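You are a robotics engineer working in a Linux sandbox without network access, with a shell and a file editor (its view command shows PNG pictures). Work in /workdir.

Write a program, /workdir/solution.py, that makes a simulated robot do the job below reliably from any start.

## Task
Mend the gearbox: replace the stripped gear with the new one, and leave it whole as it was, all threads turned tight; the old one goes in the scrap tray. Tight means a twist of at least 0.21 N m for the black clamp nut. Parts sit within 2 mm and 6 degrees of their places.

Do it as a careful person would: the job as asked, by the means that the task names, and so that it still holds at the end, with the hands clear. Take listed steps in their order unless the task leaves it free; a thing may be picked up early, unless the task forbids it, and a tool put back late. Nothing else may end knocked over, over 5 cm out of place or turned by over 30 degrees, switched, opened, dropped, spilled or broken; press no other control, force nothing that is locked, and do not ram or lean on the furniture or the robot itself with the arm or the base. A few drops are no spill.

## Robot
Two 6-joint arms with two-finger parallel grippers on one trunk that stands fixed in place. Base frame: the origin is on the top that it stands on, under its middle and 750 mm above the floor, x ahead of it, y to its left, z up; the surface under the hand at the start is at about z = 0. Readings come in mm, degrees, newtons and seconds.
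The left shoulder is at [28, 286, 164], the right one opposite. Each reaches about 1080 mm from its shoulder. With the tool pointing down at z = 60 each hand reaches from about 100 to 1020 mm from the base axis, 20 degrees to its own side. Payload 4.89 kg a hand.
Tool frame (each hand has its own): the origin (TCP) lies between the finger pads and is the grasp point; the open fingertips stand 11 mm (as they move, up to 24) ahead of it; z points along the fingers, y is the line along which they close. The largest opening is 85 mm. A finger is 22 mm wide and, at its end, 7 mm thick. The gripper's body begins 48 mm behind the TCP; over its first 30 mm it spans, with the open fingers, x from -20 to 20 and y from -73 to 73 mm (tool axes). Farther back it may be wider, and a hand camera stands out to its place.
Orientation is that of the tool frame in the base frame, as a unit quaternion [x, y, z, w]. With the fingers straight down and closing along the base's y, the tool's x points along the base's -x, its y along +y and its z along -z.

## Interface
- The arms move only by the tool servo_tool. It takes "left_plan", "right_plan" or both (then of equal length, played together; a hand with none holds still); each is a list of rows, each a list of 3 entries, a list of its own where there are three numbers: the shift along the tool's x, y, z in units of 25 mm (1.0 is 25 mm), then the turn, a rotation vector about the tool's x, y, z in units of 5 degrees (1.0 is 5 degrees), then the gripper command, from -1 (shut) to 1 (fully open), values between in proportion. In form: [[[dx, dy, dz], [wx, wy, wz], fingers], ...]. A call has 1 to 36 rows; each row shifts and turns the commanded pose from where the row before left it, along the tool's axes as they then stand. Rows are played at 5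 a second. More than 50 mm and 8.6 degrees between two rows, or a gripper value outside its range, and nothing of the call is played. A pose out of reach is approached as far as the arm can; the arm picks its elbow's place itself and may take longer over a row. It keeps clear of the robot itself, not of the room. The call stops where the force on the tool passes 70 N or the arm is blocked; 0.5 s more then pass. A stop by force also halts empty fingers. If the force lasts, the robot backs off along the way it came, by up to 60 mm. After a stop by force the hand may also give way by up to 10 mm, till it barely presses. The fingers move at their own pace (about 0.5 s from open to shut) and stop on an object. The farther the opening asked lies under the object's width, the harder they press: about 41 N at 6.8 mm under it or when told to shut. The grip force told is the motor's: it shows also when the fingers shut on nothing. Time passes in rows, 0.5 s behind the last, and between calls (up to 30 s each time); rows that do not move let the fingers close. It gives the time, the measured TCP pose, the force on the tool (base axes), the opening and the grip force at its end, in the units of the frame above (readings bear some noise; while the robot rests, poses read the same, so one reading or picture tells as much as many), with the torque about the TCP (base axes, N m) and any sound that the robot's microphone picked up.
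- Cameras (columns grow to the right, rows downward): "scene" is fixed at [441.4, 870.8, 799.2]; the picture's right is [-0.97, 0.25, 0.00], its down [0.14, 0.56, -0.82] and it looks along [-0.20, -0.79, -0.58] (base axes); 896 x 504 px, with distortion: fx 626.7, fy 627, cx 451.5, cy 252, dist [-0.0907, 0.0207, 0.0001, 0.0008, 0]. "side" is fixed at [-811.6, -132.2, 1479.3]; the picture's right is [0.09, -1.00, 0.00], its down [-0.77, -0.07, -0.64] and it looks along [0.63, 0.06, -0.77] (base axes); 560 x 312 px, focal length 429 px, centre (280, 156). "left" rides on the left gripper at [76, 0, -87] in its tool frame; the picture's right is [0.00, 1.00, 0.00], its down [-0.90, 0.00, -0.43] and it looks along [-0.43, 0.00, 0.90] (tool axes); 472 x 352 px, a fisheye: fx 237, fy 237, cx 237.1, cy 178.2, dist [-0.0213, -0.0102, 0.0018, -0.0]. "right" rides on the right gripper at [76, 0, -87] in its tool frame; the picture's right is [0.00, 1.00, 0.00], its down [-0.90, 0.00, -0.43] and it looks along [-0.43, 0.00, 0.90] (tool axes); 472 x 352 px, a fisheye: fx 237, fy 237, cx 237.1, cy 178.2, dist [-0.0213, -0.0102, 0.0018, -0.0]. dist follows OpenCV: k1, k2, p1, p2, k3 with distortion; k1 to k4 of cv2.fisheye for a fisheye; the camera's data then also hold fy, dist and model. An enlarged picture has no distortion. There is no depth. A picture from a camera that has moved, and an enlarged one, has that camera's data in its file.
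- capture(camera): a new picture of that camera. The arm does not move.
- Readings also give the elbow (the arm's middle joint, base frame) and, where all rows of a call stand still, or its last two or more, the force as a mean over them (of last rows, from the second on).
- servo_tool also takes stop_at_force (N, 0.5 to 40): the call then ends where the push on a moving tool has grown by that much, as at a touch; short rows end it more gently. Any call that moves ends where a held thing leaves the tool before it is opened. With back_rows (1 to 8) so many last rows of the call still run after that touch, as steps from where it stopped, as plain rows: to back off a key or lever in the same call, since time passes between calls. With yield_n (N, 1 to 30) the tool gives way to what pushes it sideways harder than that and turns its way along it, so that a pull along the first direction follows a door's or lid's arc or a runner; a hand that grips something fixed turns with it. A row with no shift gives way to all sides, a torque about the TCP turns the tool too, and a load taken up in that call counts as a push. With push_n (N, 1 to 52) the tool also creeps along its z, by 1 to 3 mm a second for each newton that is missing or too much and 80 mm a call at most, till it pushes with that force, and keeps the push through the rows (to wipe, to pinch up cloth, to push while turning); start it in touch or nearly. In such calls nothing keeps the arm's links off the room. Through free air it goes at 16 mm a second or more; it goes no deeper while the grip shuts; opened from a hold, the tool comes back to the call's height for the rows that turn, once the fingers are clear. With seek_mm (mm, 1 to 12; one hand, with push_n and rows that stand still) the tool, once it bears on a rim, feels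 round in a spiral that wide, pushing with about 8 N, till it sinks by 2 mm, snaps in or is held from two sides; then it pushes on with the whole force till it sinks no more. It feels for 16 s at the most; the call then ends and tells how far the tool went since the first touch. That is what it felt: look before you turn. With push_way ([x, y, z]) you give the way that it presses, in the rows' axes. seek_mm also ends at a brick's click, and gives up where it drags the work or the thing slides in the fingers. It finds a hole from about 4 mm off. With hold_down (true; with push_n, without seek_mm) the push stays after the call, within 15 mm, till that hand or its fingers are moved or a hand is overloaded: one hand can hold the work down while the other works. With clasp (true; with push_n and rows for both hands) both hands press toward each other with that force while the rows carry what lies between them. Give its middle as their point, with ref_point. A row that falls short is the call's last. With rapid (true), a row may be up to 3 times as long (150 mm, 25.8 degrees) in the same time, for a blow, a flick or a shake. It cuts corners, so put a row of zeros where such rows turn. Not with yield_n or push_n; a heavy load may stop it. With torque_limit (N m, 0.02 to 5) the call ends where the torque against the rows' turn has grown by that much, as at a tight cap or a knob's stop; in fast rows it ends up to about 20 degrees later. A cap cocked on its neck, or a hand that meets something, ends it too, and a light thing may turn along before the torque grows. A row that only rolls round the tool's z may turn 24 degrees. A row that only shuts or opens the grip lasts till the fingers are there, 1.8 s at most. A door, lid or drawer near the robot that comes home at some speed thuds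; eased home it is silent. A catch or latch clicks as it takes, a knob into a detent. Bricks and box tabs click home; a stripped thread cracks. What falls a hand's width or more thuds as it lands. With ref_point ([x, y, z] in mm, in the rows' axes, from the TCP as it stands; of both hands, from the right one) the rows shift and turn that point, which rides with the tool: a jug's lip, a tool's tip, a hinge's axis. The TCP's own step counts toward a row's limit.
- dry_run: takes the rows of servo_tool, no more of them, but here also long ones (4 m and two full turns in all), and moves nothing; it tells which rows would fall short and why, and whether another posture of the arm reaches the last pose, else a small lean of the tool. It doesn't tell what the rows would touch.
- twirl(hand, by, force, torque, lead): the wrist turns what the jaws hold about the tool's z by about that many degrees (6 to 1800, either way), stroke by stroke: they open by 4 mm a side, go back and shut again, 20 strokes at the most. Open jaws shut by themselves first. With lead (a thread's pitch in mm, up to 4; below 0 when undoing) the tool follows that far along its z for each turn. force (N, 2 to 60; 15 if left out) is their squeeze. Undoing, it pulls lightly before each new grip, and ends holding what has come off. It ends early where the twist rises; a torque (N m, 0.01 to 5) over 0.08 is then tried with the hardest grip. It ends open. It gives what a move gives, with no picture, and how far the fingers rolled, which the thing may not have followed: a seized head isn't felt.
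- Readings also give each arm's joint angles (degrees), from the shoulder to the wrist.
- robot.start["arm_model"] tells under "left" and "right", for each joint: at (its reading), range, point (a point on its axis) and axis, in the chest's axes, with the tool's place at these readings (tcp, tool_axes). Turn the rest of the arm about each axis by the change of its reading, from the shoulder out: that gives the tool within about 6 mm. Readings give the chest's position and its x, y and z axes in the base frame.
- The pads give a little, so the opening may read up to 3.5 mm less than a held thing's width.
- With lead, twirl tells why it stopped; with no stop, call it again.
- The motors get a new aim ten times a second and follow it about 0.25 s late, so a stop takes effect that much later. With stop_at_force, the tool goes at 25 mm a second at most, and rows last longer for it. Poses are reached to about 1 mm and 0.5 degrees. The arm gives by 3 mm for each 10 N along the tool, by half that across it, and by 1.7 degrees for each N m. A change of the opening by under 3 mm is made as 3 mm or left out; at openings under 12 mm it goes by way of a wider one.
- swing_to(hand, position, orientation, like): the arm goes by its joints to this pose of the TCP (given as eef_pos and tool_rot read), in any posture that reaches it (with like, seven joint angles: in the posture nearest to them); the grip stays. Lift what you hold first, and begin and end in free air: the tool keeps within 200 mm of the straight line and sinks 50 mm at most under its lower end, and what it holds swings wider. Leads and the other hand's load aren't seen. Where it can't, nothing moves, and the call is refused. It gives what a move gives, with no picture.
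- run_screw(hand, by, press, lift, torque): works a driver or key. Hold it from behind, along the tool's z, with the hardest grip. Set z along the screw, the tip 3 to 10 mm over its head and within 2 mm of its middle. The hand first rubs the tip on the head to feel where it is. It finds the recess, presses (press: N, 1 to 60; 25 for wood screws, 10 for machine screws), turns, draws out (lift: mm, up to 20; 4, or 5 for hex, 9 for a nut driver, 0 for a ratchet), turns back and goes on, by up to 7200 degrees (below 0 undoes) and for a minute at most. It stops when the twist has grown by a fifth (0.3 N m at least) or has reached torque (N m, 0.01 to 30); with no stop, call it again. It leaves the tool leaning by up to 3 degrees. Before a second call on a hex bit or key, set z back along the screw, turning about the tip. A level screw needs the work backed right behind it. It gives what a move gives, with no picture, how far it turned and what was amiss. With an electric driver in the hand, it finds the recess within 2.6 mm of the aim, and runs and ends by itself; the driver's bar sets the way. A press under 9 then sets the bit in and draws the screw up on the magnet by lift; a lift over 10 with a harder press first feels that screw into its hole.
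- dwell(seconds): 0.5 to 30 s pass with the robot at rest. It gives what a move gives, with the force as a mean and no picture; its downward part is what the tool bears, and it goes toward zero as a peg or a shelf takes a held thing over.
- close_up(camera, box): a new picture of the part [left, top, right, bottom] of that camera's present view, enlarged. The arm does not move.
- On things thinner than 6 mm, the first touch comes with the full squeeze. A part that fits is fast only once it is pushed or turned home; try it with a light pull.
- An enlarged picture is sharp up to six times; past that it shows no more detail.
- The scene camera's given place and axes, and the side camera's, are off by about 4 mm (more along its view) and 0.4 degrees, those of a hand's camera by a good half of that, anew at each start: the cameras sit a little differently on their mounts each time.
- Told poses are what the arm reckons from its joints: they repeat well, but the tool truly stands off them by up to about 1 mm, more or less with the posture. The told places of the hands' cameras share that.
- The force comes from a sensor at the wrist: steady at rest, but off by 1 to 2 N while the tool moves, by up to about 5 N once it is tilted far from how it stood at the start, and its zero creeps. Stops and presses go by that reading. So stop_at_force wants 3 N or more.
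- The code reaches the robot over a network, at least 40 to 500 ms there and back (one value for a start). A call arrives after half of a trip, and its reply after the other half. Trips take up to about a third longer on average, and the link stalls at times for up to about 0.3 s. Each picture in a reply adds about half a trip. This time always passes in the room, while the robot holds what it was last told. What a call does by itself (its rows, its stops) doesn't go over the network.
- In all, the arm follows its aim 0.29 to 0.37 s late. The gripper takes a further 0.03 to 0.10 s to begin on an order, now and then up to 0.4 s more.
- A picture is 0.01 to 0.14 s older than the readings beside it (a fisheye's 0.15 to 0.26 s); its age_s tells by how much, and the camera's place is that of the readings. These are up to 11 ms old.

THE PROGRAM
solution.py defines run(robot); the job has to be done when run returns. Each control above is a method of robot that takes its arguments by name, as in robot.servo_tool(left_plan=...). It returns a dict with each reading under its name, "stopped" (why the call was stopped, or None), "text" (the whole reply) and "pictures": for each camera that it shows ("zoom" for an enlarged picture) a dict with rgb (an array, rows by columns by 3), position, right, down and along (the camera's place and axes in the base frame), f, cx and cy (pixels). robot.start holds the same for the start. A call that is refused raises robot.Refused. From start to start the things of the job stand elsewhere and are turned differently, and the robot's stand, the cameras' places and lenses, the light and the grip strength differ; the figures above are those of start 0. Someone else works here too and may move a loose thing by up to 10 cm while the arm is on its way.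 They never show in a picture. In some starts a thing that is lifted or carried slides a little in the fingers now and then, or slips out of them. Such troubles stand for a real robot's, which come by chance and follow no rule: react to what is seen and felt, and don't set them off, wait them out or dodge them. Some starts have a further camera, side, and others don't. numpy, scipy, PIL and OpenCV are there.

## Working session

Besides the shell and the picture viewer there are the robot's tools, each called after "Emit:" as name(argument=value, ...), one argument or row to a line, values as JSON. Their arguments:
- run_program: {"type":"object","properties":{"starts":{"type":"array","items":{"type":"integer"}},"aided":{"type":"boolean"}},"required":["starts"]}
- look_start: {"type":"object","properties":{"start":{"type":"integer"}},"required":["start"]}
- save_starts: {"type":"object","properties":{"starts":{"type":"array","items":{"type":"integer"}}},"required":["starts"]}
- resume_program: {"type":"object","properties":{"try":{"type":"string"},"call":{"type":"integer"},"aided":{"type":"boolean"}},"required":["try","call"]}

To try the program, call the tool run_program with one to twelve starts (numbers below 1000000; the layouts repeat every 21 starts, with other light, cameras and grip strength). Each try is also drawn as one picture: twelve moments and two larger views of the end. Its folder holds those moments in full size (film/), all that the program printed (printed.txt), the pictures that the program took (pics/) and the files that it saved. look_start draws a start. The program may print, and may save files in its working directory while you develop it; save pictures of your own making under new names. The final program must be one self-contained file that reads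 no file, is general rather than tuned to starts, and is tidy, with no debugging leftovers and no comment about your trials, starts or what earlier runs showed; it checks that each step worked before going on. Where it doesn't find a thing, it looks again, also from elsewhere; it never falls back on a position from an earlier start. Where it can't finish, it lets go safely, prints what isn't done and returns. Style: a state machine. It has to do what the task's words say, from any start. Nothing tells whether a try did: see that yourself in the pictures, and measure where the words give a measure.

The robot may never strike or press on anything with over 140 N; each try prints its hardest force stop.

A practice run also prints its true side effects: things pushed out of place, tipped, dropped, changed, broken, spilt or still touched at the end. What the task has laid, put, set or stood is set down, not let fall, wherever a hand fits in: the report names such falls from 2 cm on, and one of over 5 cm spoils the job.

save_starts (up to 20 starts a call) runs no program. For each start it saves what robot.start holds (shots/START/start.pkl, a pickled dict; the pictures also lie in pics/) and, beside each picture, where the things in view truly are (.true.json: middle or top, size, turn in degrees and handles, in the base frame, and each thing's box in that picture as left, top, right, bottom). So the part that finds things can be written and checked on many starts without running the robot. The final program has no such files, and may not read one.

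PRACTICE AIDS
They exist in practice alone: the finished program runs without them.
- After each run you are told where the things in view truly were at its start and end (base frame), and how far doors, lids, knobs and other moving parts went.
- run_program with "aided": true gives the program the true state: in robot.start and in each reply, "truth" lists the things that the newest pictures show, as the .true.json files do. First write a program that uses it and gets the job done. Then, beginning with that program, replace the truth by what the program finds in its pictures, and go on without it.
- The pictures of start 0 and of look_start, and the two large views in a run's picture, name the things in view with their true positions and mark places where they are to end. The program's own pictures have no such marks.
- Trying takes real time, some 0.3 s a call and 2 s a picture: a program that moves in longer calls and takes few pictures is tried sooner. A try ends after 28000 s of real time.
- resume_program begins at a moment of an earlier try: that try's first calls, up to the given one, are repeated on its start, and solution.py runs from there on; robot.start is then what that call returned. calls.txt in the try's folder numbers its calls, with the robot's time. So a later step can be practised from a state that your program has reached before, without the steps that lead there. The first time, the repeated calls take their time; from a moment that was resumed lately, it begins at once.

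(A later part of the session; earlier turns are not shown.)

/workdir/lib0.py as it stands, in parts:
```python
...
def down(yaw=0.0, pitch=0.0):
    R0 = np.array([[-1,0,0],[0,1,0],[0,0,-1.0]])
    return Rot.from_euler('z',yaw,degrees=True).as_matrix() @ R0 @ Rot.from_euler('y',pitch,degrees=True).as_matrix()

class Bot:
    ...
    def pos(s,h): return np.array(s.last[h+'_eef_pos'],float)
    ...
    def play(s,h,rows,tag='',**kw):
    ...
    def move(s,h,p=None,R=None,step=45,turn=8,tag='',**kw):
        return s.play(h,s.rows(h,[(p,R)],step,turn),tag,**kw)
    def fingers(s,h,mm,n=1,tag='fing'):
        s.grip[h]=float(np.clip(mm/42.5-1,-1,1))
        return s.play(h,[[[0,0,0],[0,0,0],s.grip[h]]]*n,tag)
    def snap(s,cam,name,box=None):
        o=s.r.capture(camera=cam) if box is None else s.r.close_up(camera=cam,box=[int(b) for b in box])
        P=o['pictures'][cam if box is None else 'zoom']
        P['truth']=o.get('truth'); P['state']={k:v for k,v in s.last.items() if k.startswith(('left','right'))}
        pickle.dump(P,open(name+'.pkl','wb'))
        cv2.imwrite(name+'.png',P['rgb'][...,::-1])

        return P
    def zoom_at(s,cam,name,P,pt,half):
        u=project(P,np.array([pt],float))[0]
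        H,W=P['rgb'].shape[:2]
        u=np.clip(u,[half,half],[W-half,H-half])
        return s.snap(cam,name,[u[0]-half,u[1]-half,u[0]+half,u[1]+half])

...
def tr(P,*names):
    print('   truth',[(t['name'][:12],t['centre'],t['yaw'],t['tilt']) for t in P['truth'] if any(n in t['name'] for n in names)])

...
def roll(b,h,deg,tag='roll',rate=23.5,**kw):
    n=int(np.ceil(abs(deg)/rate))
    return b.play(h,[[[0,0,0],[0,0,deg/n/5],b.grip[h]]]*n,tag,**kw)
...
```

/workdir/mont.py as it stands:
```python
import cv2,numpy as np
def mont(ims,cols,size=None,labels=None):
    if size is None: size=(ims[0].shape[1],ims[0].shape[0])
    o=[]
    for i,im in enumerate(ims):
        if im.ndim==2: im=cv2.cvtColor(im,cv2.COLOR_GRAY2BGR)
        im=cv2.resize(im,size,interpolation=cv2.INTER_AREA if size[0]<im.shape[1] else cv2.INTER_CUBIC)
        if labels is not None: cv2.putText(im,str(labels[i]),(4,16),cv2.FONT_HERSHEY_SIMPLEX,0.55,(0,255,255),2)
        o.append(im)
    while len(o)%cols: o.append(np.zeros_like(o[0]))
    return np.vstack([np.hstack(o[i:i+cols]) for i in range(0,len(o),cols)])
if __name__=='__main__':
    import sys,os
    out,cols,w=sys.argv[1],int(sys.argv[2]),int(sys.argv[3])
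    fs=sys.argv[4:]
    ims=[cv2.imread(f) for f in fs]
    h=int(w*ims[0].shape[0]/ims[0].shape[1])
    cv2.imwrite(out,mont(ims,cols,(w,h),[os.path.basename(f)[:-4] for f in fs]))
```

View /workdir/v/a.jpg

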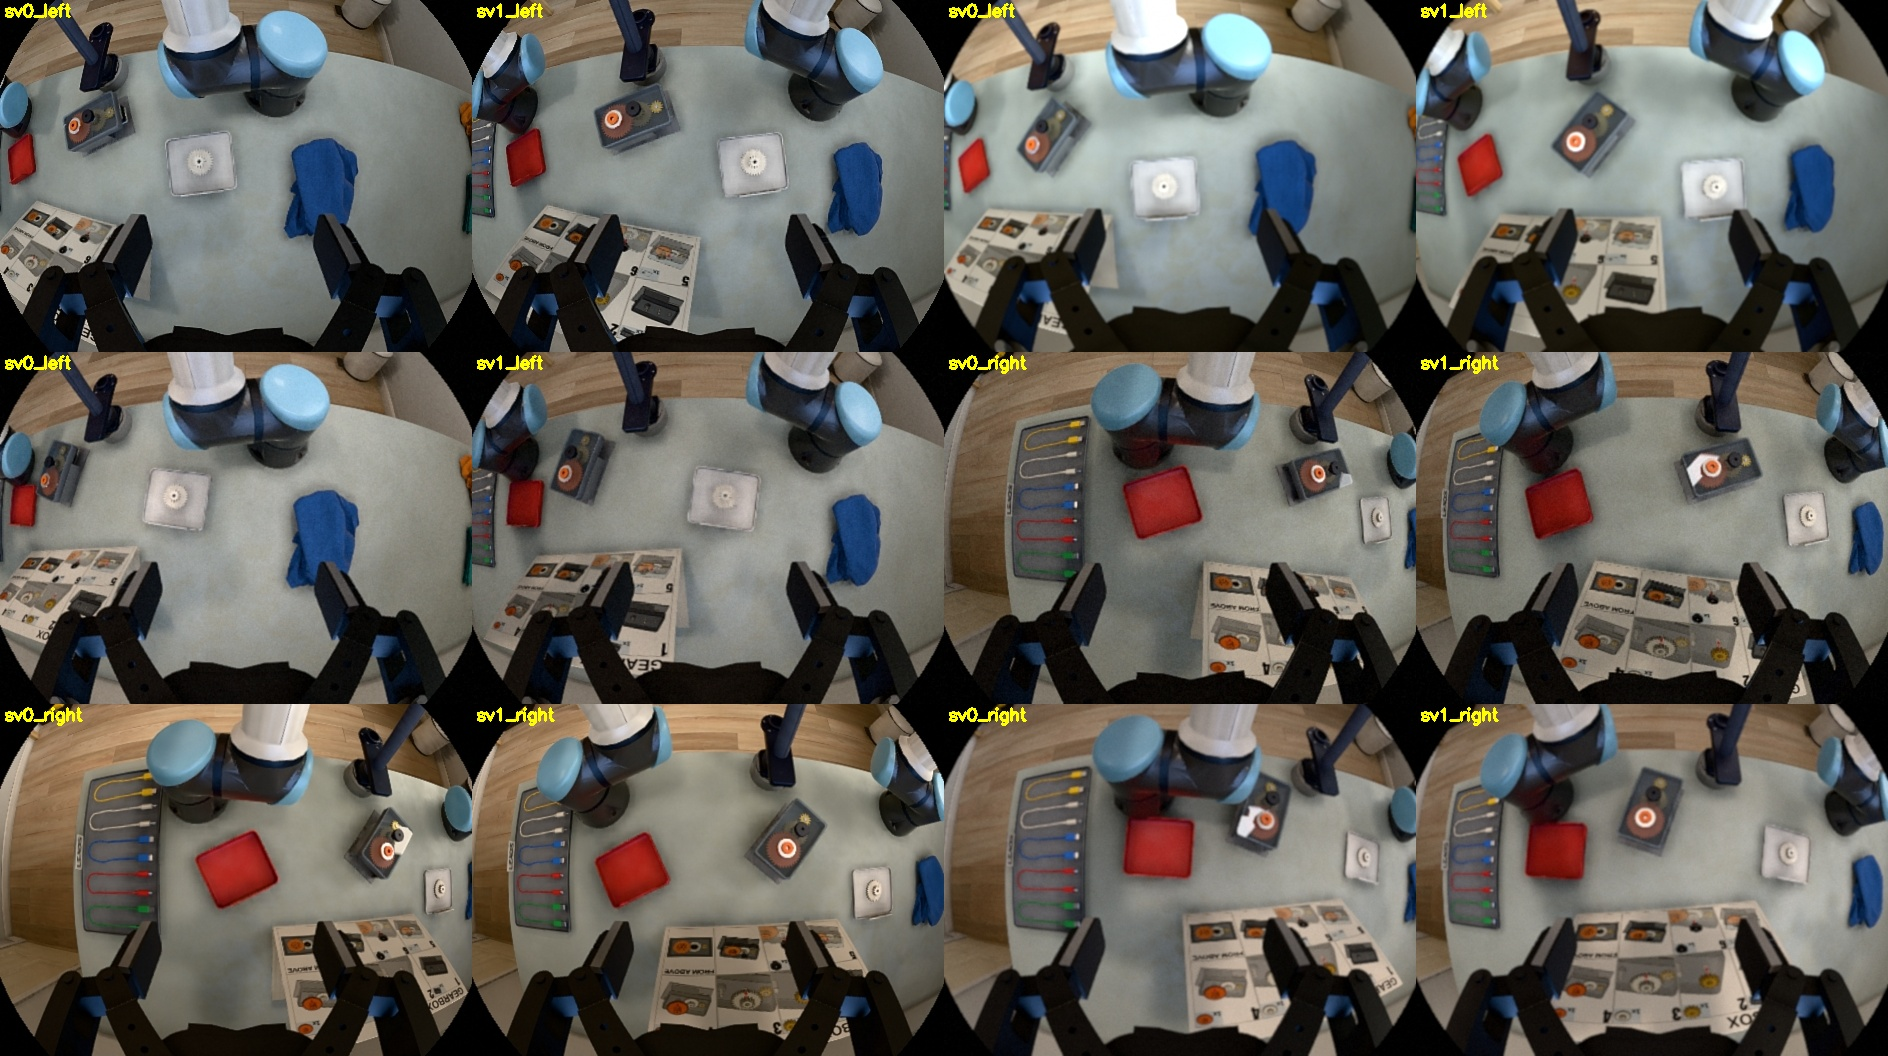

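View /workdir/start0/pics/000_scene.png

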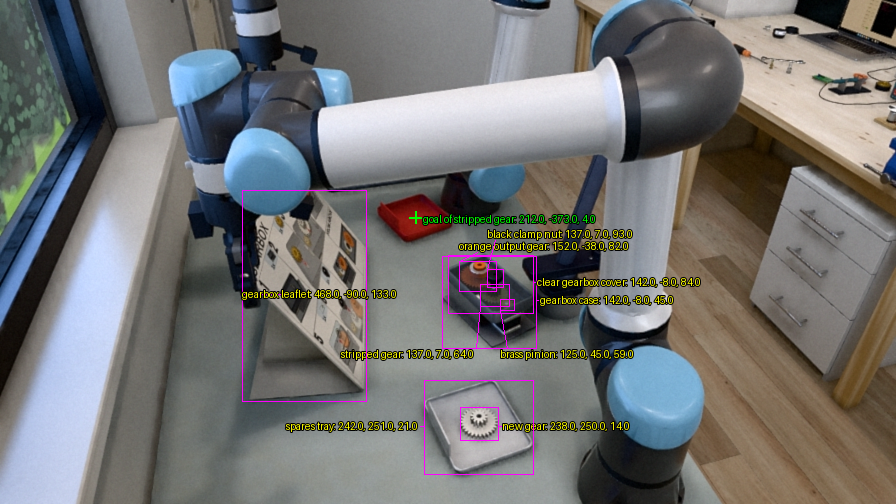

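```bash
cd /workdir && cat e4.py; echo ------; cat e7.py | head -70; tail -5 runs/009_start2/calls.txt; head -3 runs/009_start2/calls.txt; cat runs/005_start2/printed.txt | head -60
```

```text
def roll(b,h,deg,tag='roll',rate=23.5,**kw):
    n=int(np.ceil(abs(deg)/rate))
    return b.play(h,[[[0,0,0],[0,0,deg/n/5],b.grip[h]]]*n,tag,**kw)
def run(robot):
    b=Bot(robot); h='right'
    N=np.array([203.3,36.2])
    b.grip[h]=40/42.5-1
    b.move(h,[330,-150,380],down(0))
    b.move(h,[*N,200],down(-100),turn=8.5)
    print(b.last['right_joint angles'])
    z=118
    b.move(h,[*N,z],down(-100))
    for i in range(9):
        b.fingers(h,0)
        roll(b,h,-320)
        z+=320/360
        o=b.move(h,[*N,z+3],step=1,stop_at_force=3,tag='pull')
        if not o['stopped']: break
        b.fingers(h,38,tag=None)
        b.move(h,[*N,z],tag=None)
        roll(b,h,320,tag=None)
    print(b.last['right_joint angles'])
    b.move(h,[*N,150])
    roll(b,h,202)
    b.move(h,[330,-130,150],down(18))
    b.move(h,[330,-130,45],down(18))
    b.move(h,[330,-130,30],down(18),step=2,stop_at_force=4,tag='set')
    b.fingers(h,50)
    b.move(h,[330,-130,150])
    O=np.array([217.3,-9.6])
    b.move(h,[*O,140],down(-72))
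    P=b.snap(h,'c2'); tr(P,'case','orange','strip','pinion')
    b.move(h,[*O,105],down(-72),step=20)
    b.fingers(h,0)
    b.move(h,[*O,140],down(-72),step=10)
    b.move(h,[170,-170,140],down(-120))
    b.move(h,[270,-190,140],down(0))
    b.move(h,[270,-190,38],down(0))
    b.move(h,[270,-190,20],down(0),step=2,stop_at_force=4,tag='set')
    b.fingers(h,50)
    b.move(h,[270,-190,70])
    P=b.snap(h,'cov_t'); b.zoom_at(h,'cov_tz',P,[270,-190,16],90); tr(P,'cover')
    b.move(h,[270,-190,150])
    P=b.snap(h,'cov_t2')
    b.move(h,[*O,140],down(18))
    P=b.snap(h,'o1'); b.zoom_at(h,'o1z',P,[*O,92],90)
    b.fingers(h,36)
    b.move(h,[*O,107],step=20)
    b.fingers(h,0)
    b.move(h,[*O,145],step=5)
    P=b.snap(h,'o2'); b.zoom_at(h,'o2z',P,[*O,125],110); tr(P,'orange')
    b.move(h,[180,-150,145])
    b.move(h,[300,110,145])
    b.move(h,[310,110,55])
    b.move(h,[310,110,30],step=2,stop_at_force=4,tag='set')
    b.fingers(h,50)
    b.move(h,[310,110,85])
    P=b.snap(h,'o3'); b.zoom_at(h,'o3z',P,[310,110,20],90); tr(P,'orange')
    b.move(h,[310,110,140])
    b.move(h,[*N,130])
    P=b.snap(h,'s1'); b.zoom_at(h,'s1z',P,[*N,75],100); tr(P,'case','strip')
    b.move(h,[*N,130],down(-72))
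    P=b.snap(h,'s2'); b.zoom_at(h,'s2z',P,[*N,75],100)
    b.fingers(h,40)
    b.move(h,[*N,89.5],step=10,stop_at_force=5)
    b.fingers(h,0)
    b.move(h,[*N,135],step=5)
    P=b.snap(h,'s3'); b.zoom_at(h,'s3z',P,[*N,118],100); tr(P,'case','strip')
------
def run(robot):
    b=Bot(robot); h='right'; b.grip[h]=-1
    N=np.array([203.1,36.3]); R=down(-71.8)
    rng=np.random.default_rng(0)
    for L,step in ((2.2,50),(5,50),(12,50),(6,1)):
        E=[]
        for i in range(5):
            u=rng.normal(size=3); u*=L/np.linalg.norm(u)
            b.move(h,b.cmd[h][0]+u,R,step=step,tag=None); E.append(b.pos(h)-b.cmd[h][0])
        print(L,step,np.round(E,1).tolist())
    b.move(h,[*N,170],R,tag=None)
    P=b.snap(h,'e0'); b.zoom_at(h,'e0z',P,[*N,75],70)
    for off,dy in ((0,0),(.6,0),(1.2,0),(2,0),(0,3),(0,6.4)):
        q=N+R[:2,0]*off
        b.move(h,[*q,130],down(-71.8+dy),tag=None)
        b.move(h,[*q,87],step=2,stop_at_force=5,tag='ins %.1f %.1f'%(off,dy))
        if off==2:
            still(b,h,3,'seek',push_n=8,seek_mm=4)
        if dy:
            P=b.snap(h,'m'); b.zoom_at(h,'mesh%d'%dy,P,[*N,75],100); tr(P,'case','strip','pinion')
        if dy>6:
            roll(b,h,13,rate=1.3,push_n=4,tag='mesh')
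            P=b.zoom_at(h,'meshed',P,[*N,75],100); tr(P,'case','strip','pinion')
            roll(b,h,-6.6,rate=1.3,tag='turn')
        b.move(h,[*b.pos(h)[:2],130],step=10,tag='out')
    b.move(h,[*N,130],R,tag=None)
    b.move(h,[*N,87],step=2,stop_at_force=5,tag='ins')
    b.fingers(h,44)
    b.move(h,[*N,145],tag=None)
    b.move(h,[310.2,110.7,145],down(18.2),tag=None)
    b.move(h,[310.2,110.7,42.3],step=30)
    b.fingers(h,0)
    b.move(h,[310.2,110.7,145],tag=None)
    O=np.array([217.2,-9.7])
    b.move(h,[*O,145],tag=None)
    P=b.snap(h,'m'); tr(P,'case','strip','pinion','orange')
    for off,dy in ((1.2,0),(0,5),(0,0)):
        q=O+down(18.2)[:2,0]*off
        b.move(h,[*q,135],down(18.2+dy),tag=None)
        b.move(h,[*q,104],step=2,stop_at_force=5,tag='oins %.1f %.1f'%(off,dy))
        if off or dy: b.move(h,[*b.pos(h)[:2],135],step=10,tag=None)
157 282.3 s servo_tool
158 285.4 s servo_tool
159 286.8 s servo_tool
160 287.9 s servo_tool
161 289.7 s servo_tool
1 2.3 s servo_tool
2 5.6 s servo_tool
3 7.0 s servo_tool
 t 276.7 r [202.3, 34.1, 160.0] yaw 105.5 F [-0.8, 0.0, -0.6] T [-0.01, -0.12, 0.01] op 30.1 32.1 stop None []
 t 279.8 r [300.9, -149.9, 159.9] yaw 18.2 F [-0.6, 0.1, -0.4] T [-0.01, -0.1, 0.0] op 30.1 32.3 stop None []
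 t 281.3 r [299.4, -149.5, 60.1] yaw 17.8 F [-0.8, -0.2, -0.9] T [0.01, -0.13, 0.02] op 30.1 32.5 stop None []
d 0.0 t 282.5 r [299.5, -149.5, 60.1] yaw 17.8 F [-0.7, -0.1, -0.7] T [0.01, -0.1, 0.02] op 30.1 32.1 stop None []
d 0.0 t 283.6 r [299.5, -149.5, 60.1] yaw 17.8 F [-0.5, 0.0, -0.7] T [-0.01, -0.09, 0.02] op 30.1 32.4 stop None []
d 0.0 t 284.8 r [299.5, -149.5, 60.1] yaw 17.8 F [-0.7, -0.1, -0.8] T [0.0, -0.11, 0.01] op 30.1 32.2 stop None []
d 0.2 t 285.9 r [299.5, -149.5, 60.1] yaw 17.8 F [-0.8, 0.1, -0.7] T [-0.02, -0.12, 0.02] op 30.1 32.6 stop None []
d 0.2 t 287.1 r [299.5, -149.5, 60.1] yaw 17.8 F [-0.7, 0.1, -0.8] T [-0.03, -0.11, 0.01] op 30.1 32.7 stop None []
d 0.2 t 288.3 r [299.2, -148.6, 60.0] yaw 17.8 F [-0.3, 0.1, -0.3] T [-0.03, -0.06, 0.01] op 30.1 32.8 stop None []
d 0.2 t 289.4 r [299.2, -148.7, 60.0] yaw 17.8 F [-0.5, 0.2, -0.2] T [-0.05, -0.08, 0.0] op 30.1 32.5 stop None []
d -0.2 t 290.6 r [299.2, -148.7, 60.0] yaw 17.8 F [-0.6, 0.3, -0.2] T [-0.05, -0.08, 0.01] op 30.1 33.3 stop None []
d -0.2 t 291.7 r [299.2, -148.7, 60.0] yaw 17.8 F [-0.5, 0.3, -0.1] T [-0.05, -0.08, 0.0] op 30.1 32.8 stop None []
d -0.2 t 292.9 r [299.5, -149.5, 60.0] yaw 17.8 F [-0.4, 0.0, -0.1] T [0.0, -0.06, 0.01] op 30.1 32.9 stop None []
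d 0.5 t 294.0 r [299.5, -148.5, 59.8] yaw 17.8 F [-0.1, -0.4, 0.0] T [0.05, -0.01, 0.01] op 30.1 32.5 stop None []
d 0.5 t 295.2 r [299.5, -148.6, 59.8] yaw 17.8 F [0.0, -0.3, -0.2] T [0.02, -0.01, 0.01] op 30.1 32.8 stop None []
d -0.5 t 296.3 r [299.5, -148.6, 59.8] yaw 17.8 F [0.0, -0.3, -0.3] T [0.02, -0.01, 0.02] op 30.1 33.0 stop None []
d -0.5 t 297.5 r [299.4, -149.6, 59.8] yaw 17.8 F [-0.5, -0.1, -0.2] T [0.0, -0.08, 0.01] op 30.1 32.3 stop None []
d 1.0 t 298.6 r [299.4, -148.5, 59.8] yaw 17.8 F [-0.5, 0.3, 0.2] T [-0.06, -0.1, 0.01] op 30.1 33.2 stop None []
d -1.0 t 300.0 r [299.5, -149.6, 59.7] yaw 17.8 F [-0.9, 0.6, -0.2] T [-0.1, -0.14, 0.01] op 30.1 32.3 stop None []
fix t 301.1 r [299.8, -149.4, 50.6] yaw 18.3 F [-0.5, 0.3, 0.1] T [-0.07, -0.09, 0.02] op 30.1 32.2 stop None []
fix t 302.3 r [300.3, -150.5, 50.1] yaw 17.8 F [-0.1, 0.5, 0.0] T [-0.08, -0.01, 0.01] op 30.1 32.5 stop None []
fix t 303.5 r [300.1, -150.4, 49.9] yaw 17.8 F [-0.1, 0.5, 0.0] T [-0.1, -0.02, 0.02] op 30.1 32.7 stop None []
fix t 304.6 r [300.0, -149.1, 49.7] yaw 18.3 F [-0.1, 0.4, -0.5] T [-0.07, -0.03, 0.01] op 30.1 32.4 stop None []
set t 307.9 r [300.5, -150.1, 36.8] yaw 17.8 F [-0.4, 0.6, 0.4] T [-0.09, -0.09, 0.01] op 30.1 33.0 stop stopped in row 12 (right hand): the force on the tool changed by as much as was asked; the commanded pose now lies on the row's line, as far along as the tool got ["stopped in row 12 (right hand): the force on the tool changed by as much as was asked; the commanded pose now lies on the row's line, as far along as the tool got"]
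fing t 309.2 r [300.4, -150.1, 36.7] yaw 17.8 F [-0.6, 0.4, 0.0] T [-0.06, -0.08, 0.01] op 50.4 0.2 stop None []
 t 310.3 r [299.5, -150.1, 70.5] yaw 17.8 F [0.1, -0.6, -0.9] T [0.07, -0.01, 0.0] op 50.4 0.0 stop None []
   truth [('black clamp ', [301.0, -150.0, 13.0], -159.0, 0)]
 t 312.6 r [300.8, -150.3, 159.0] yaw 17.8 F [0.3, 0.2, -0.7] T [-0.04, 0.03, 0.0] op 50.4 0.0 stop None []
 t 315.9 r [216.0, -10.1, 140.2] yaw 108.1 F [-0.1, -0.1, -0.6] T [0.0, -0.02, 0.01] op 50.4 0.0 stop None []
 t 320.1 r [216.7, -10.8, 140.2] yaw 17.9 F [-0.1, 0.2, -0.8] T [-0.03, -0.02, 0.0] op 50.4 0.1 stop None []
 t 324.8 r [216.8, -10.9, 139.8] yaw -72.0 F [-1.0, 0.2, -0.5] T [-0.06, -0.17, 0.01] op 50.4 0.0 stop None []
 t 328.0 r [217.0, -10.9, 105.4] yaw -72.0 F [-0.2, 1.1, 0.4] T [-0.16, -0.04, 0.01] op 50.4 0.1 stop None []
fing t 330.0 r [217.0, -11.0, 105.6] yaw -72.0 F [-0.6, 0.4, 1.5] T [-0.15, 0.01, 0.03] op 38.1 32.3 stop None []
 t 332.3 r [216.8, -11.5, 139.6] yaw -72.0 F [-1.2, 0.0, -1.9] T [-0.05, -0.2, 0.01] op 38.1 32.8 stop None []
   truth [('gearbox case', [207.0, 20.0, 45.0], -72.0, 0), ('orange outpu', [217.0, -11.0, 82.0], -72.0, 0), ('clear gearbo', [207.0, 19.0, 118.0], -72.0, 0)]
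```

```bash
cd /workdir && cat > e8.py <<'EOF'
def run(robot):
    b=Bot(robot); h='right'
    N=np.array([203.3,36.2])
    b.grip[h]=40/42.5-1
    b.move(h,[330,-150,380],down(0))
    b.move(h,[*N,200],down(-100),turn=8.5)
    z=118
    b.move(h,[*N,z],down(-100))
    b.fingers(h,0)
    for i in range(8): roll(b,h,-3,tag='brk')
    for i in range(10): roll(b,h,3,tag='tgt')
    P=b.snap(h,'m'); tr(P,'case','nut')
    for i in range(9):
        b.fingers(h,0,tag=None)
        roll(b,h,-320)
        z+=320/360
        o=b.move(h,[*N,z+3],step=1,stop_at_force=3,tag='pull')
        if not o['stopped']: break
        b.fingers(h,38,tag=None)
        b.move(h,[*N,z],tag=None)
        roll(b,h,320,tag=None)
    b.move(h,[*N,150])
    P=b.snap(h,'n1'); b.zoom_at(h,'n1z',P,[*N,125],110); tr(P,'case','nut','cover')
    # back on, with offsets
    for off in (0,1,2,3):
        b.move(h,[N[0]+off,N[1],135],tag=None)
        b.move(h,[N[0]+off,N[1],116],step=2,stop_at_force=4,tag='on%d'%off)
        b.move(h,[N[0]+off,N[1],135],step=2,stop_at_force=4,tag='off')
    b.move(h,[*N,140],tag=None)
    b.move(h,[*N,116],step=2,stop_at_force=4,tag='on')
    z=b.pos(h)[2]
    for i in range(9):
        o=b.play(h,[[[0,0,23/360/25],[0,0,23/5],-1]]*14,'in',torque_limit=0.12)
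        P=b.snap(h,'m'); tr(P,'case','nut')
        if o['stopped']: break
        b.fingers(h,38,tag=None)
        roll(b,h,-322,tag=None)
        b.fingers(h,0,tag='shut')
    for i in range(14): 
        o=roll(b,h,4,tag='tgt')
    P=b.snap(h,'m'); tr(P,'case','nut')
    b.fingers(h,38)
    roll(b,h,-100,tag=None)
    b.fingers(h,0,tag='shut')
    for i in range(14): 
        o=roll(b,h,6,tag='tgt')
    P=b.snap(h,'m'); tr(P,'case','nut')
    b.fingers(h,50)
    b.move(h,[*N,200])
EOF
cat lib0.py e8.py > solution.py
```

```text
(no output)
```

Emit:
run_program(
  starts=[2],
  aided=true,
)

```text
start 2: the program ran to its end; ended at 251 s after 146 calls; force stops 0; side effects: none; picture: runs/010_start2/film.png
truly, at the start (base frame, mm): gearbox case middle [208.0, 21.0, 45.0], turned -73.0 degrees; brass pinion middle [192.0, 75.0, 59.0], turned -73.0 degrees; new gear middle [207.0, 235.0, 14.0], turned -108.0 degrees; orange output gear middle [218.0, -9.0, 82.0], turned -73.0 degrees; clear gearbox cover middle [208.0, 21.0, 84.0], turned -73.0 degrees; black clamp nut middle [203.0, 36.0, 93.0], turned -73.0 degrees; stripped gear middle [203.0, 36.0, 64.0], turned -73.0 degrees; gears scrap top [203.0, -343.0, 4.0], turned -94.0 degrees; gearbox leaflet middle [470.0, 9.0, 133.0], turned -85.0 degrees
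truly, at the end (base frame, mm): gearbox case middle [199.0, 25.0, 45.0], turned -86.0 degrees; brass pinion middle [194.0, 81.0, 59.0], turned -85.0 degrees; new gear middle [207.0, 235.0, 14.0], turned -108.0 degrees; orange output gear middle [201.0, -7.0, 82.0], turned -85.0 degrees; clear gearbox cover middle [199.0, 24.0, 84.0], turned -86.0 degrees; black clamp nut middle [197.0, 41.0, 93.0], turned -63.0 degrees; stripped gear middle [198.0, 41.0, 64.0], turned -85.0 degrees; gears scrap top [203.0, -343.0, 4.0], turned -94.0 degrees; spares tray middle [211.0, 233.0, 21.0], turned -108.0 degrees; gearbox leaflet middle [470.0, 9.0, 133.0], turned -85.0 degrees; scrap tray middle [203.0, -343.0, 26.0], turned -94.0 degrees
```

```bash
cd /workdir && cut -c1-230 runs/010_start2/log.txt | sed 's/ e ([^)]*) ([^)]*)//'
```

```text
 t2/3 r (329.7 -149.5 380.2) y0.0 F (0.2 0.2 0.0) Tz 0.0 op 40.0 0.0
 t6/8 r (203.1 36.2 200.6) y-100.0 F (-0.3 0.2 0.2) Tz 0.0 op 40.0 0.0
 t7/11 r (203.4 36.6 118.3) y-99.9 F (-0.3 0.5 0.2) Tz 0.0 op 40.0 0.1
fing t8/13 r (203.3 36.6 118.5) y-99.9 F (-0.2 0.3 0.8) Tz 0.0 op 30.1 32.6
brk t9/16 r (203.3 36.6 118.5) y-97.3 F (-0.4 0.4 0.8) Tz -0.06 op 30.1 33.0
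brk t10/20 r (203.3 36.6 118.5) y-94.0 F (-0.6 0.0 0.4) Tz -0.05 op 30.1 32.6
brk t12/23 r (203.2 36.6 118.5) y-91.0 F (-0.2 0.6 1.0) Tz -0.04 op 30.1 32.5
brk t13/27 r (203.2 36.6 118.6) y-88.2 F (-0.3 0.4 0.1) Tz -0.03 op 30.1 32.9
brk t14/31 r (203.2 36.6 118.6) y-85.1 F (-0.1 -0.1 -0.2) Tz -0.02 op 30.1 32.1
brk t15/36 r (203.1 36.6 118.6) y-82.0 F (0.3 0.0 0.0) Tz -0.03 op 30.1 33.2
brk t16/40 r (203.1 36.6 118.6) y-79.1 F (-0.2 -0.1 0.5) Tz -0.03 op 30.1 33.2
brk t18/44 r (203.0 36.6 118.6) y-76.0 F (-0.6 0.6 0.0) Tz -0.03 op 30.1 33.0
tgt t19/49 r (203.1 36.6 118.6) y-78.7 F (0.3 0.5 -0.1) Tz 0.02 op 30.1 33.1
tgt t20/53 r (203.1 36.6 118.6) y-81.8 F (0.0 0.1 0.5) Tz 0.04 op 30.1 32.7
tgt t21/57 r (203.2 36.6 118.6) y-84.9 F (-0.1 0.1 0.7) Tz 0.03 op 30.1 33.1
tgt t22/61 r (203.2 36.6 118.5) y-88.1 F (0.0 0.0 -0.6) Tz 0.04 op 30.1 33.0
tgt t23/66 r (203.2 36.6 118.5) y-90.6 F (0.6 -0.6 0.7) Tz 0.05 op 30.1 32.7
tgt t25/71 r (203.3 36.6 118.5) y-93.8 F (0.5 -0.2 0.1) Tz 0.08 op 30.1 32.7
tgt t26/75 r (203.3 36.6 118.5) y-96.8 F (0.8 0.3 0.7) Tz 0.08 op 30.1 32.7
tgt t27/78 r (203.3 36.6 118.5) y-100.0 F (0.3 -0.1 0.3) Tz 0.07 op 30.1 33.2
tgt t28/81 r (203.4 36.6 118.5) y-102.9 F (0.6 0.1 0.3) Tz 0.11 op 30.1 32.7
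tgt t29/85 r (203.4 36.6 118.5) y-105.5 F (0.7 0.1 0.2) Tz 0.13 op 30.1 32.6
   truth [('gearbox case', [208.0, 21.0, 45.0], -73.0, 0), ('black clamp ', [203.0, 36.0, 93.0], -78.0, 0)]
roll t34/106 r (203.7 36.2 119.5) y-146.0 F (3.0 -0.7 3.0) Tz -0.02 op 30.1 32.7
pull t36/112 r (203.7 36.1 119.5) y-145.8 F (0.4 0.4 0.1) Tz 0.03 op 30.1 32.8 stopped in row 4 (right hand): touch
roll t47/137 r (203.6 36.1 120.0) y-145.8 F (-0.1 -0.3 2.0) Tz -0.03 op 29.6 32.6
pull t49/143 r (203.6 36.1 120.0) y-145.9 F (0.1 0.1 -1.2) Tz 0.02 op 29.6 32.7 stopped in row 4 (right hand): touch
roll t60/165 r (203.4 36.0 120.5) y-145.7 F (-0.2 -0.4 2.8) Tz -0.03 op 29.6 32.4
pull t62/169 r (203.4 36.0 120.5) y-145.9 F (0.3 0.1 -0.2) Tz 0.03 op 29.6 32.8 stopped in row 4 (right hand): touch
roll t73/187 r (203.3 35.8 121.9) y-145.8 F (-0.1 -0.7 2.3) Tz -0.03 op 30.1 32.7
pull t75/192 r (203.3 35.8 121.9) y-145.9 F (-0.2 -0.1 -0.2) Tz 0.03 op 30.1 32.7 stopped in row 4 (right hand): touch
roll t86/211 r (203.2 35.7 122.4) y-145.8 F (0.0 -0.4 2.8) Tz -0.03 op 30.1 33.0
pull t88/215 r (203.2 35.7 122.4) y-146.0 F (0.5 -0.2 -0.1) Tz 0.03 op 30.1 33.0 stopped in row 4 (right hand): touch
roll t100/234 r (203.2 35.8 123.0) y-145.7 F (-0.1 -0.3 2.0) Tz -0.03 op 29.6 33.5
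pull t101/238 r (203.2 35.7 123.0) y-145.8 F (0.0 0.7 -0.5) Tz 0.02 op 29.6 33.0 stopped in row 4 (right hand): touch
roll t112/260 r (203.4 36.6 124.1) y-145.9 F (-0.2 0.6 2.5) Tz -0.02 op 29.6 32.5
pull t114/265 r (203.3 36.3 127.0) y-146.1 F (-0.8 0.2 -0.3) Tz 0.0 op 29.6 32.5
 t115/269 r (203.4 36.1 150.4) y-146.1 F (-0.1 0.4 -0.5) Tz 0.0 op 29.6 32.7
   truth [('gearbox case', [208.0, 21.0, 45.0], -73.0, 0), ('clear gearbo', [208.0, 21.0, 84.0], -73.0, 0), ('black clamp ', [203.0, 36.0, 125.0], 1.0, 0)]
on0 t120/279 r (203.7 36.2 124.1) y-146.1 F (-0.5 0.0 0.3) Tz 0.01 op 29.6 32.6 stopped in row 8 (right hand): touch
off t121/281 r (203.7 36.2 124.1) y-146.1 F (-0.6 0.1 -0.5) Tz 0.0 op 29.6 32.3 stopped in row 3 (right hand): touch
on1 t125/289 r (203.0 35.7 124.1) y-146.1 F (-4.9 0.9 1.0) Tz 0.02 op 29.6 32.7 stopped in row 8 (right hand): touch
off t126/292 r (203.0 35.7 124.1) y-146.2 F (-4.4 0.2 1.7) Tz -0.01 op 29.6 32.7 stopped in row 3 (right hand): touch
on2 t129/299 r (204.0 35.5 124.2) y-146.1 F (-2.8 1.4 -1.1) Tz 0.01 op 29.6 32.5 stopped in row 7 (right hand): touch
off t131/303 r (204.4 35.5 124.3) y-146.1 F (-2.8 0.2 0.6) Tz 0.0 op 29.6 32.6 stopped in row 3 (right hand): touch
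on3 t134/310 r (204.3 35.8 123.8) y-146.2 F (-2.6 0.5 0.3) Tz 0.01 op 29.6 33.0 stopped in row 8 (right hand): touch
off t135/314 r (204.4 35.8 123.8) y-146.1 F (-4.1 1.0 0.6) Tz 0.01 op 29.6 32.8 stopped in row 2 (right hand): touch
on t139/324 r (203.2 36.0 123.7) y-146.1 F (-0.3 1.2 0.6) Tz 0.01 op 29.6 32.3 stopped in row 10 (right hand): touch
in t143/336 r (202.1 36.4 123.1) y-108.1 F (-2.5 3.5 -0.1) Tz 0.02 op 29.1 32.2
   truth [('gearbox case', [207.0, 20.0, 45.0], -73.0, 0), ('black clamp ', [202.0, 36.0, 98.0], 38.0, 0)]
shut t150/347 r (203.3 36.3 122.8) y-146.0 F (0.3 0.5 0.3) Tz -0.02 op 30.1 32.8
in t154/356 r (202.2 36.8 121.9) y-108.0 F (-3.0 3.7 -0.3) Tz 0.03 op 30.1 32.6
   truth [('gearbox case', [207.0, 20.0, 45.0], -73.0, 0), ('black clamp ', [202.0, 36.0, 98.0], 77.0, 0)]
shut t161/368 r (203.1 35.8 121.5) y-145.8 F (0.3 -0.5 0.5) Tz 0.0 op 30.1 33.1
in t165/377 r (202.3 36.4 120.5) y-108.1 F (-3.9 -1.0 3.7) Tz 0.02 op 30.1 32.8
   truth [('gearbox case', [207.0, 20.0, 45.0], -73.0, 0), ('black clamp ', [202.0, 36.0, 97.0], 115.0, 0)]
shut t173/387 r (203.1 36.0 119.4) y-146.0 F (1.1 -1.6 0.3) Tz 0.0 op 29.6 32.2
in t177/399 r (202.0 36.9 118.6) y-108.0 F (-2.2 2.3 -0.6) Tz 0.02 op 29.6 32.8
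   truth [('gearbox case', [207.0, 20.0, 45.0], -73.0, 0), ('black clamp ', [202.0, 36.0, 96.0], 153.0, 0)]
shut t184/408 r (203.1 35.9 118.2) y-145.8 F (-0.1 0.1 -0.1) Tz -0.01 op 29.6 33.1
in t188/420 r (202.3 36.6 117.3) y-108.1 F (-5.0 3.8 0.1) Tz 0.03 op 29.6 33.1
   truth [('gearbox case', [207.0, 20.0, 45.0], -73.0, 0), ('black clamp ', [202.0, 36.0, 95.0], -170.0, 0)]
shut t195/434 r (202.9 35.8 116.7) y-145.7 F (0.1 -0.7 -0.5) Tz 0.03 op 30.1 33.0
in t199/446 r (202.1 36.5 115.9) y-108.2 F (-5.4 -0.2 0.6) Tz 0.03 op 30.1 32.9
   truth [('gearbox case', [206.0, 20.0, 45.0], -73.0, 0), ('black clamp ', [202.0, 36.0, 94.0], -132.0, 0)]
shut t206/459 r (203.1 36.1 115.5) y-146.1 F (0.4 0.1 -0.5) Tz 0.0 op 29.6 33.3
in t209/470 r (200.9 36.5 115.0) y-21.0 F (-1.0 -0.3 -0.1) Tz -0.08 op 29.6 33.2 stopped in row 12 (right hand): the torque grew by the amount asked; the commanded pose is now the measured one
   truth [('gearbox case', [207.0, 21.0, 45.0], -73.0, 0), ('black clamp ', [203.0, 37.0, 93.0], -6.0, 0)]
tgt t211/474 r (201.0 36.6 115.0) y-23.7 F (0.0 0.4 -0.1) Tz 0.18 op 29.6 32.6
tgt t212/478 r (201.0 36.7 115.0) y-27.5 F (-0.5 -0.8 1.0) Tz 0.19 op 29.6 32.8
tgt t213/481 r (201.0 36.8 115.0) y-31.3 F (0.6 2.7 -0.6) Tz 0.26 op 29.6 32.1
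tgt t214/484 r (201.1 36.9 115.0) y-35.3 F (0.0 1.3 -0.4) Tz 0.29 op 29.6 32.6
tgt t215/487 r (201.2 37.0 115.0) y-39.4 F (2.3 3.5 -0.3) Tz 0.25 op 29.6 32.8
tgt t216/490 r (201.3 37.0 115.0) y-43.0 F (1.7 3.9 0.1) Tz 0.32 op 29.6 33.0
tgt t218/493 r (201.4 37.0 115.0) y-47.1 F (1.6 5.7 0.0) Tz 0.42 op 29.6 32.7
tgt t219/496 r (201.6 37.3 115.0) y-50.9 F (0.9 5.2 -0.1) Tz 0.45 op 29.6 33.0
tgt t220/499 r (201.7 37.1 115.0) y-55.1 F (3.3 3.1 0.1) Tz 0.55 op 29.6 32.7
tgt t221/502 r (201.6 37.0 114.9) y-58.9 F (1.0 -0.6 0.2) Tz 0.62 op 29.6 32.6
tgt t222/505 r (201.5 37.2 114.8) y-63.2 F (3.4 0.7 -1.0) Tz 0.48 op 29.6 32.7
tgt t224/509 r (201.9 37.0 114.5) y-67.2 F (0.7 2.6 -0.6) Tz 0.44 op 30.1 32.3
tgt t225/511 r (201.4 37.2 114.1) y-71.2 F (1.5 1.3 -0.1) Tz 0.38 op 30.1 32.6
tgt t226/515 r (201.5 37.3 113.9) y-75.5 F (0.8 2.0 0.1) Tz 0.25 op 29.6 32.4
   truth [('gearbox case', [206.0, 20.0, 45.0], -75.0, 0), ('black clamp ', [202.0, 36.0, 93.0], -48.0, 0)]
fing t228/519 r (201.5 36.4 115.3) y-76.0 F (-0.5 0.5 -0.8) Tz 0.01 op 38.4 0.1
shut t231/522 r (201.7 35.3 115.0) y24.2 F (0.9 -4.5 2.4) Tz 0.0 op 29.6 32.5
tgt t232/525 r (201.3 35.2 114.4) y18.9 F (2.7 -3.9 -0.1) Tz 0.4 op 30.1 33.0
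tgt t234/528 r (201.0 35.3 114.1) y12.6 F (0.6 -2.4 -0.3) Tz 0.32 op 29.6 32.8
tgt t235/531 r (201.4 35.4 114.1) y6.8 F (2.0 -3.3 0.2) Tz 0.33 op 29.1 32.5
tgt t236/534 r (200.9 35.8 114.1) y0.9 F (-0.2 -2.1 -0.2) Tz 0.52 op 29.6 32.8
tgt t237/537 r (201.0 36.2 114.0) y-4.9 F (-0.1 -3.1 0.0) Tz 0.44 op 30.1 32.7
tgt t238/539 r (201.3 36.2 113.9) y-11.4 F (0.7 -3.5 0.3) Tz 0.36 op 30.1 32.9
tgt t239/542 r (201.4 36.0 113.9) y-17.1 F (0.3 -5.2 0.2) Tz 0.39 op 29.6 33.1
tgt t240/545 r (201.1 36.3 114.0) y-22.8 F (-0.3 -4.1 -0.4) Tz 0.41 op 29.6 32.9
tgt t242/548 r (200.8 36.2 114.0) y-29.2 F (-0.6 -2.7 -0.4) Tz 0.47 op 29.6 33.5
tgt t243/551 r (200.6 36.1 114.0) y-35.3 F (-2.5 -4.8 -0.3) Tz 0.31 op 30.1 32.5
tgt t244/553 r (200.6 35.8 113.9) y-41.3 F (0.5 -4.0 -0.4) Tz 0.26 op 29.6 33.0
tgt t245/556 r (200.6 35.6 114.0) y-47.2 F (-2.9 -5.1 -0.4) Tz 0.4 op 29.1 33.2
tgt t246/559 r (200.4 36.0 114.0) y-53.0 F (-2.7 -4.9 0.2) Tz 0.54 op 29.6 33.4
tgt t248/562 r (200.5 36.2 114.0) y-59.0 F (-0.7 -1.9 -0.1) Tz 0.53 op 29.6 32.9
   truth [('gearbox case', [199.0, 25.0, 45.0], -86.0, 0), ('black clamp ', [198.0, 41.0, 93.0], -63.0, 0)]
fing t249/567 r (201.6 36.2 115.2) y-59.9 F (-0.6 0.8 0.0) Tz 0.02 op 49.9 0.0
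 t251/569 r (203.3 36.0 199.7) y-59.9 F (-0.6 0.2 -0.2) Tz 0.0 op 50.4 0.1
```

```bash
cd /workdir
python3 mont.py v/a.jpg 4 472 runs/008_start{10,12,17}/sv{0,1}_left.png runs/008_start{10,12,17}/sv{0,1}_right.png; python3 mont.py v/b.jpg 8 236 shots/{0..39}/pics/000_left.png
```

```text
(no output)
```

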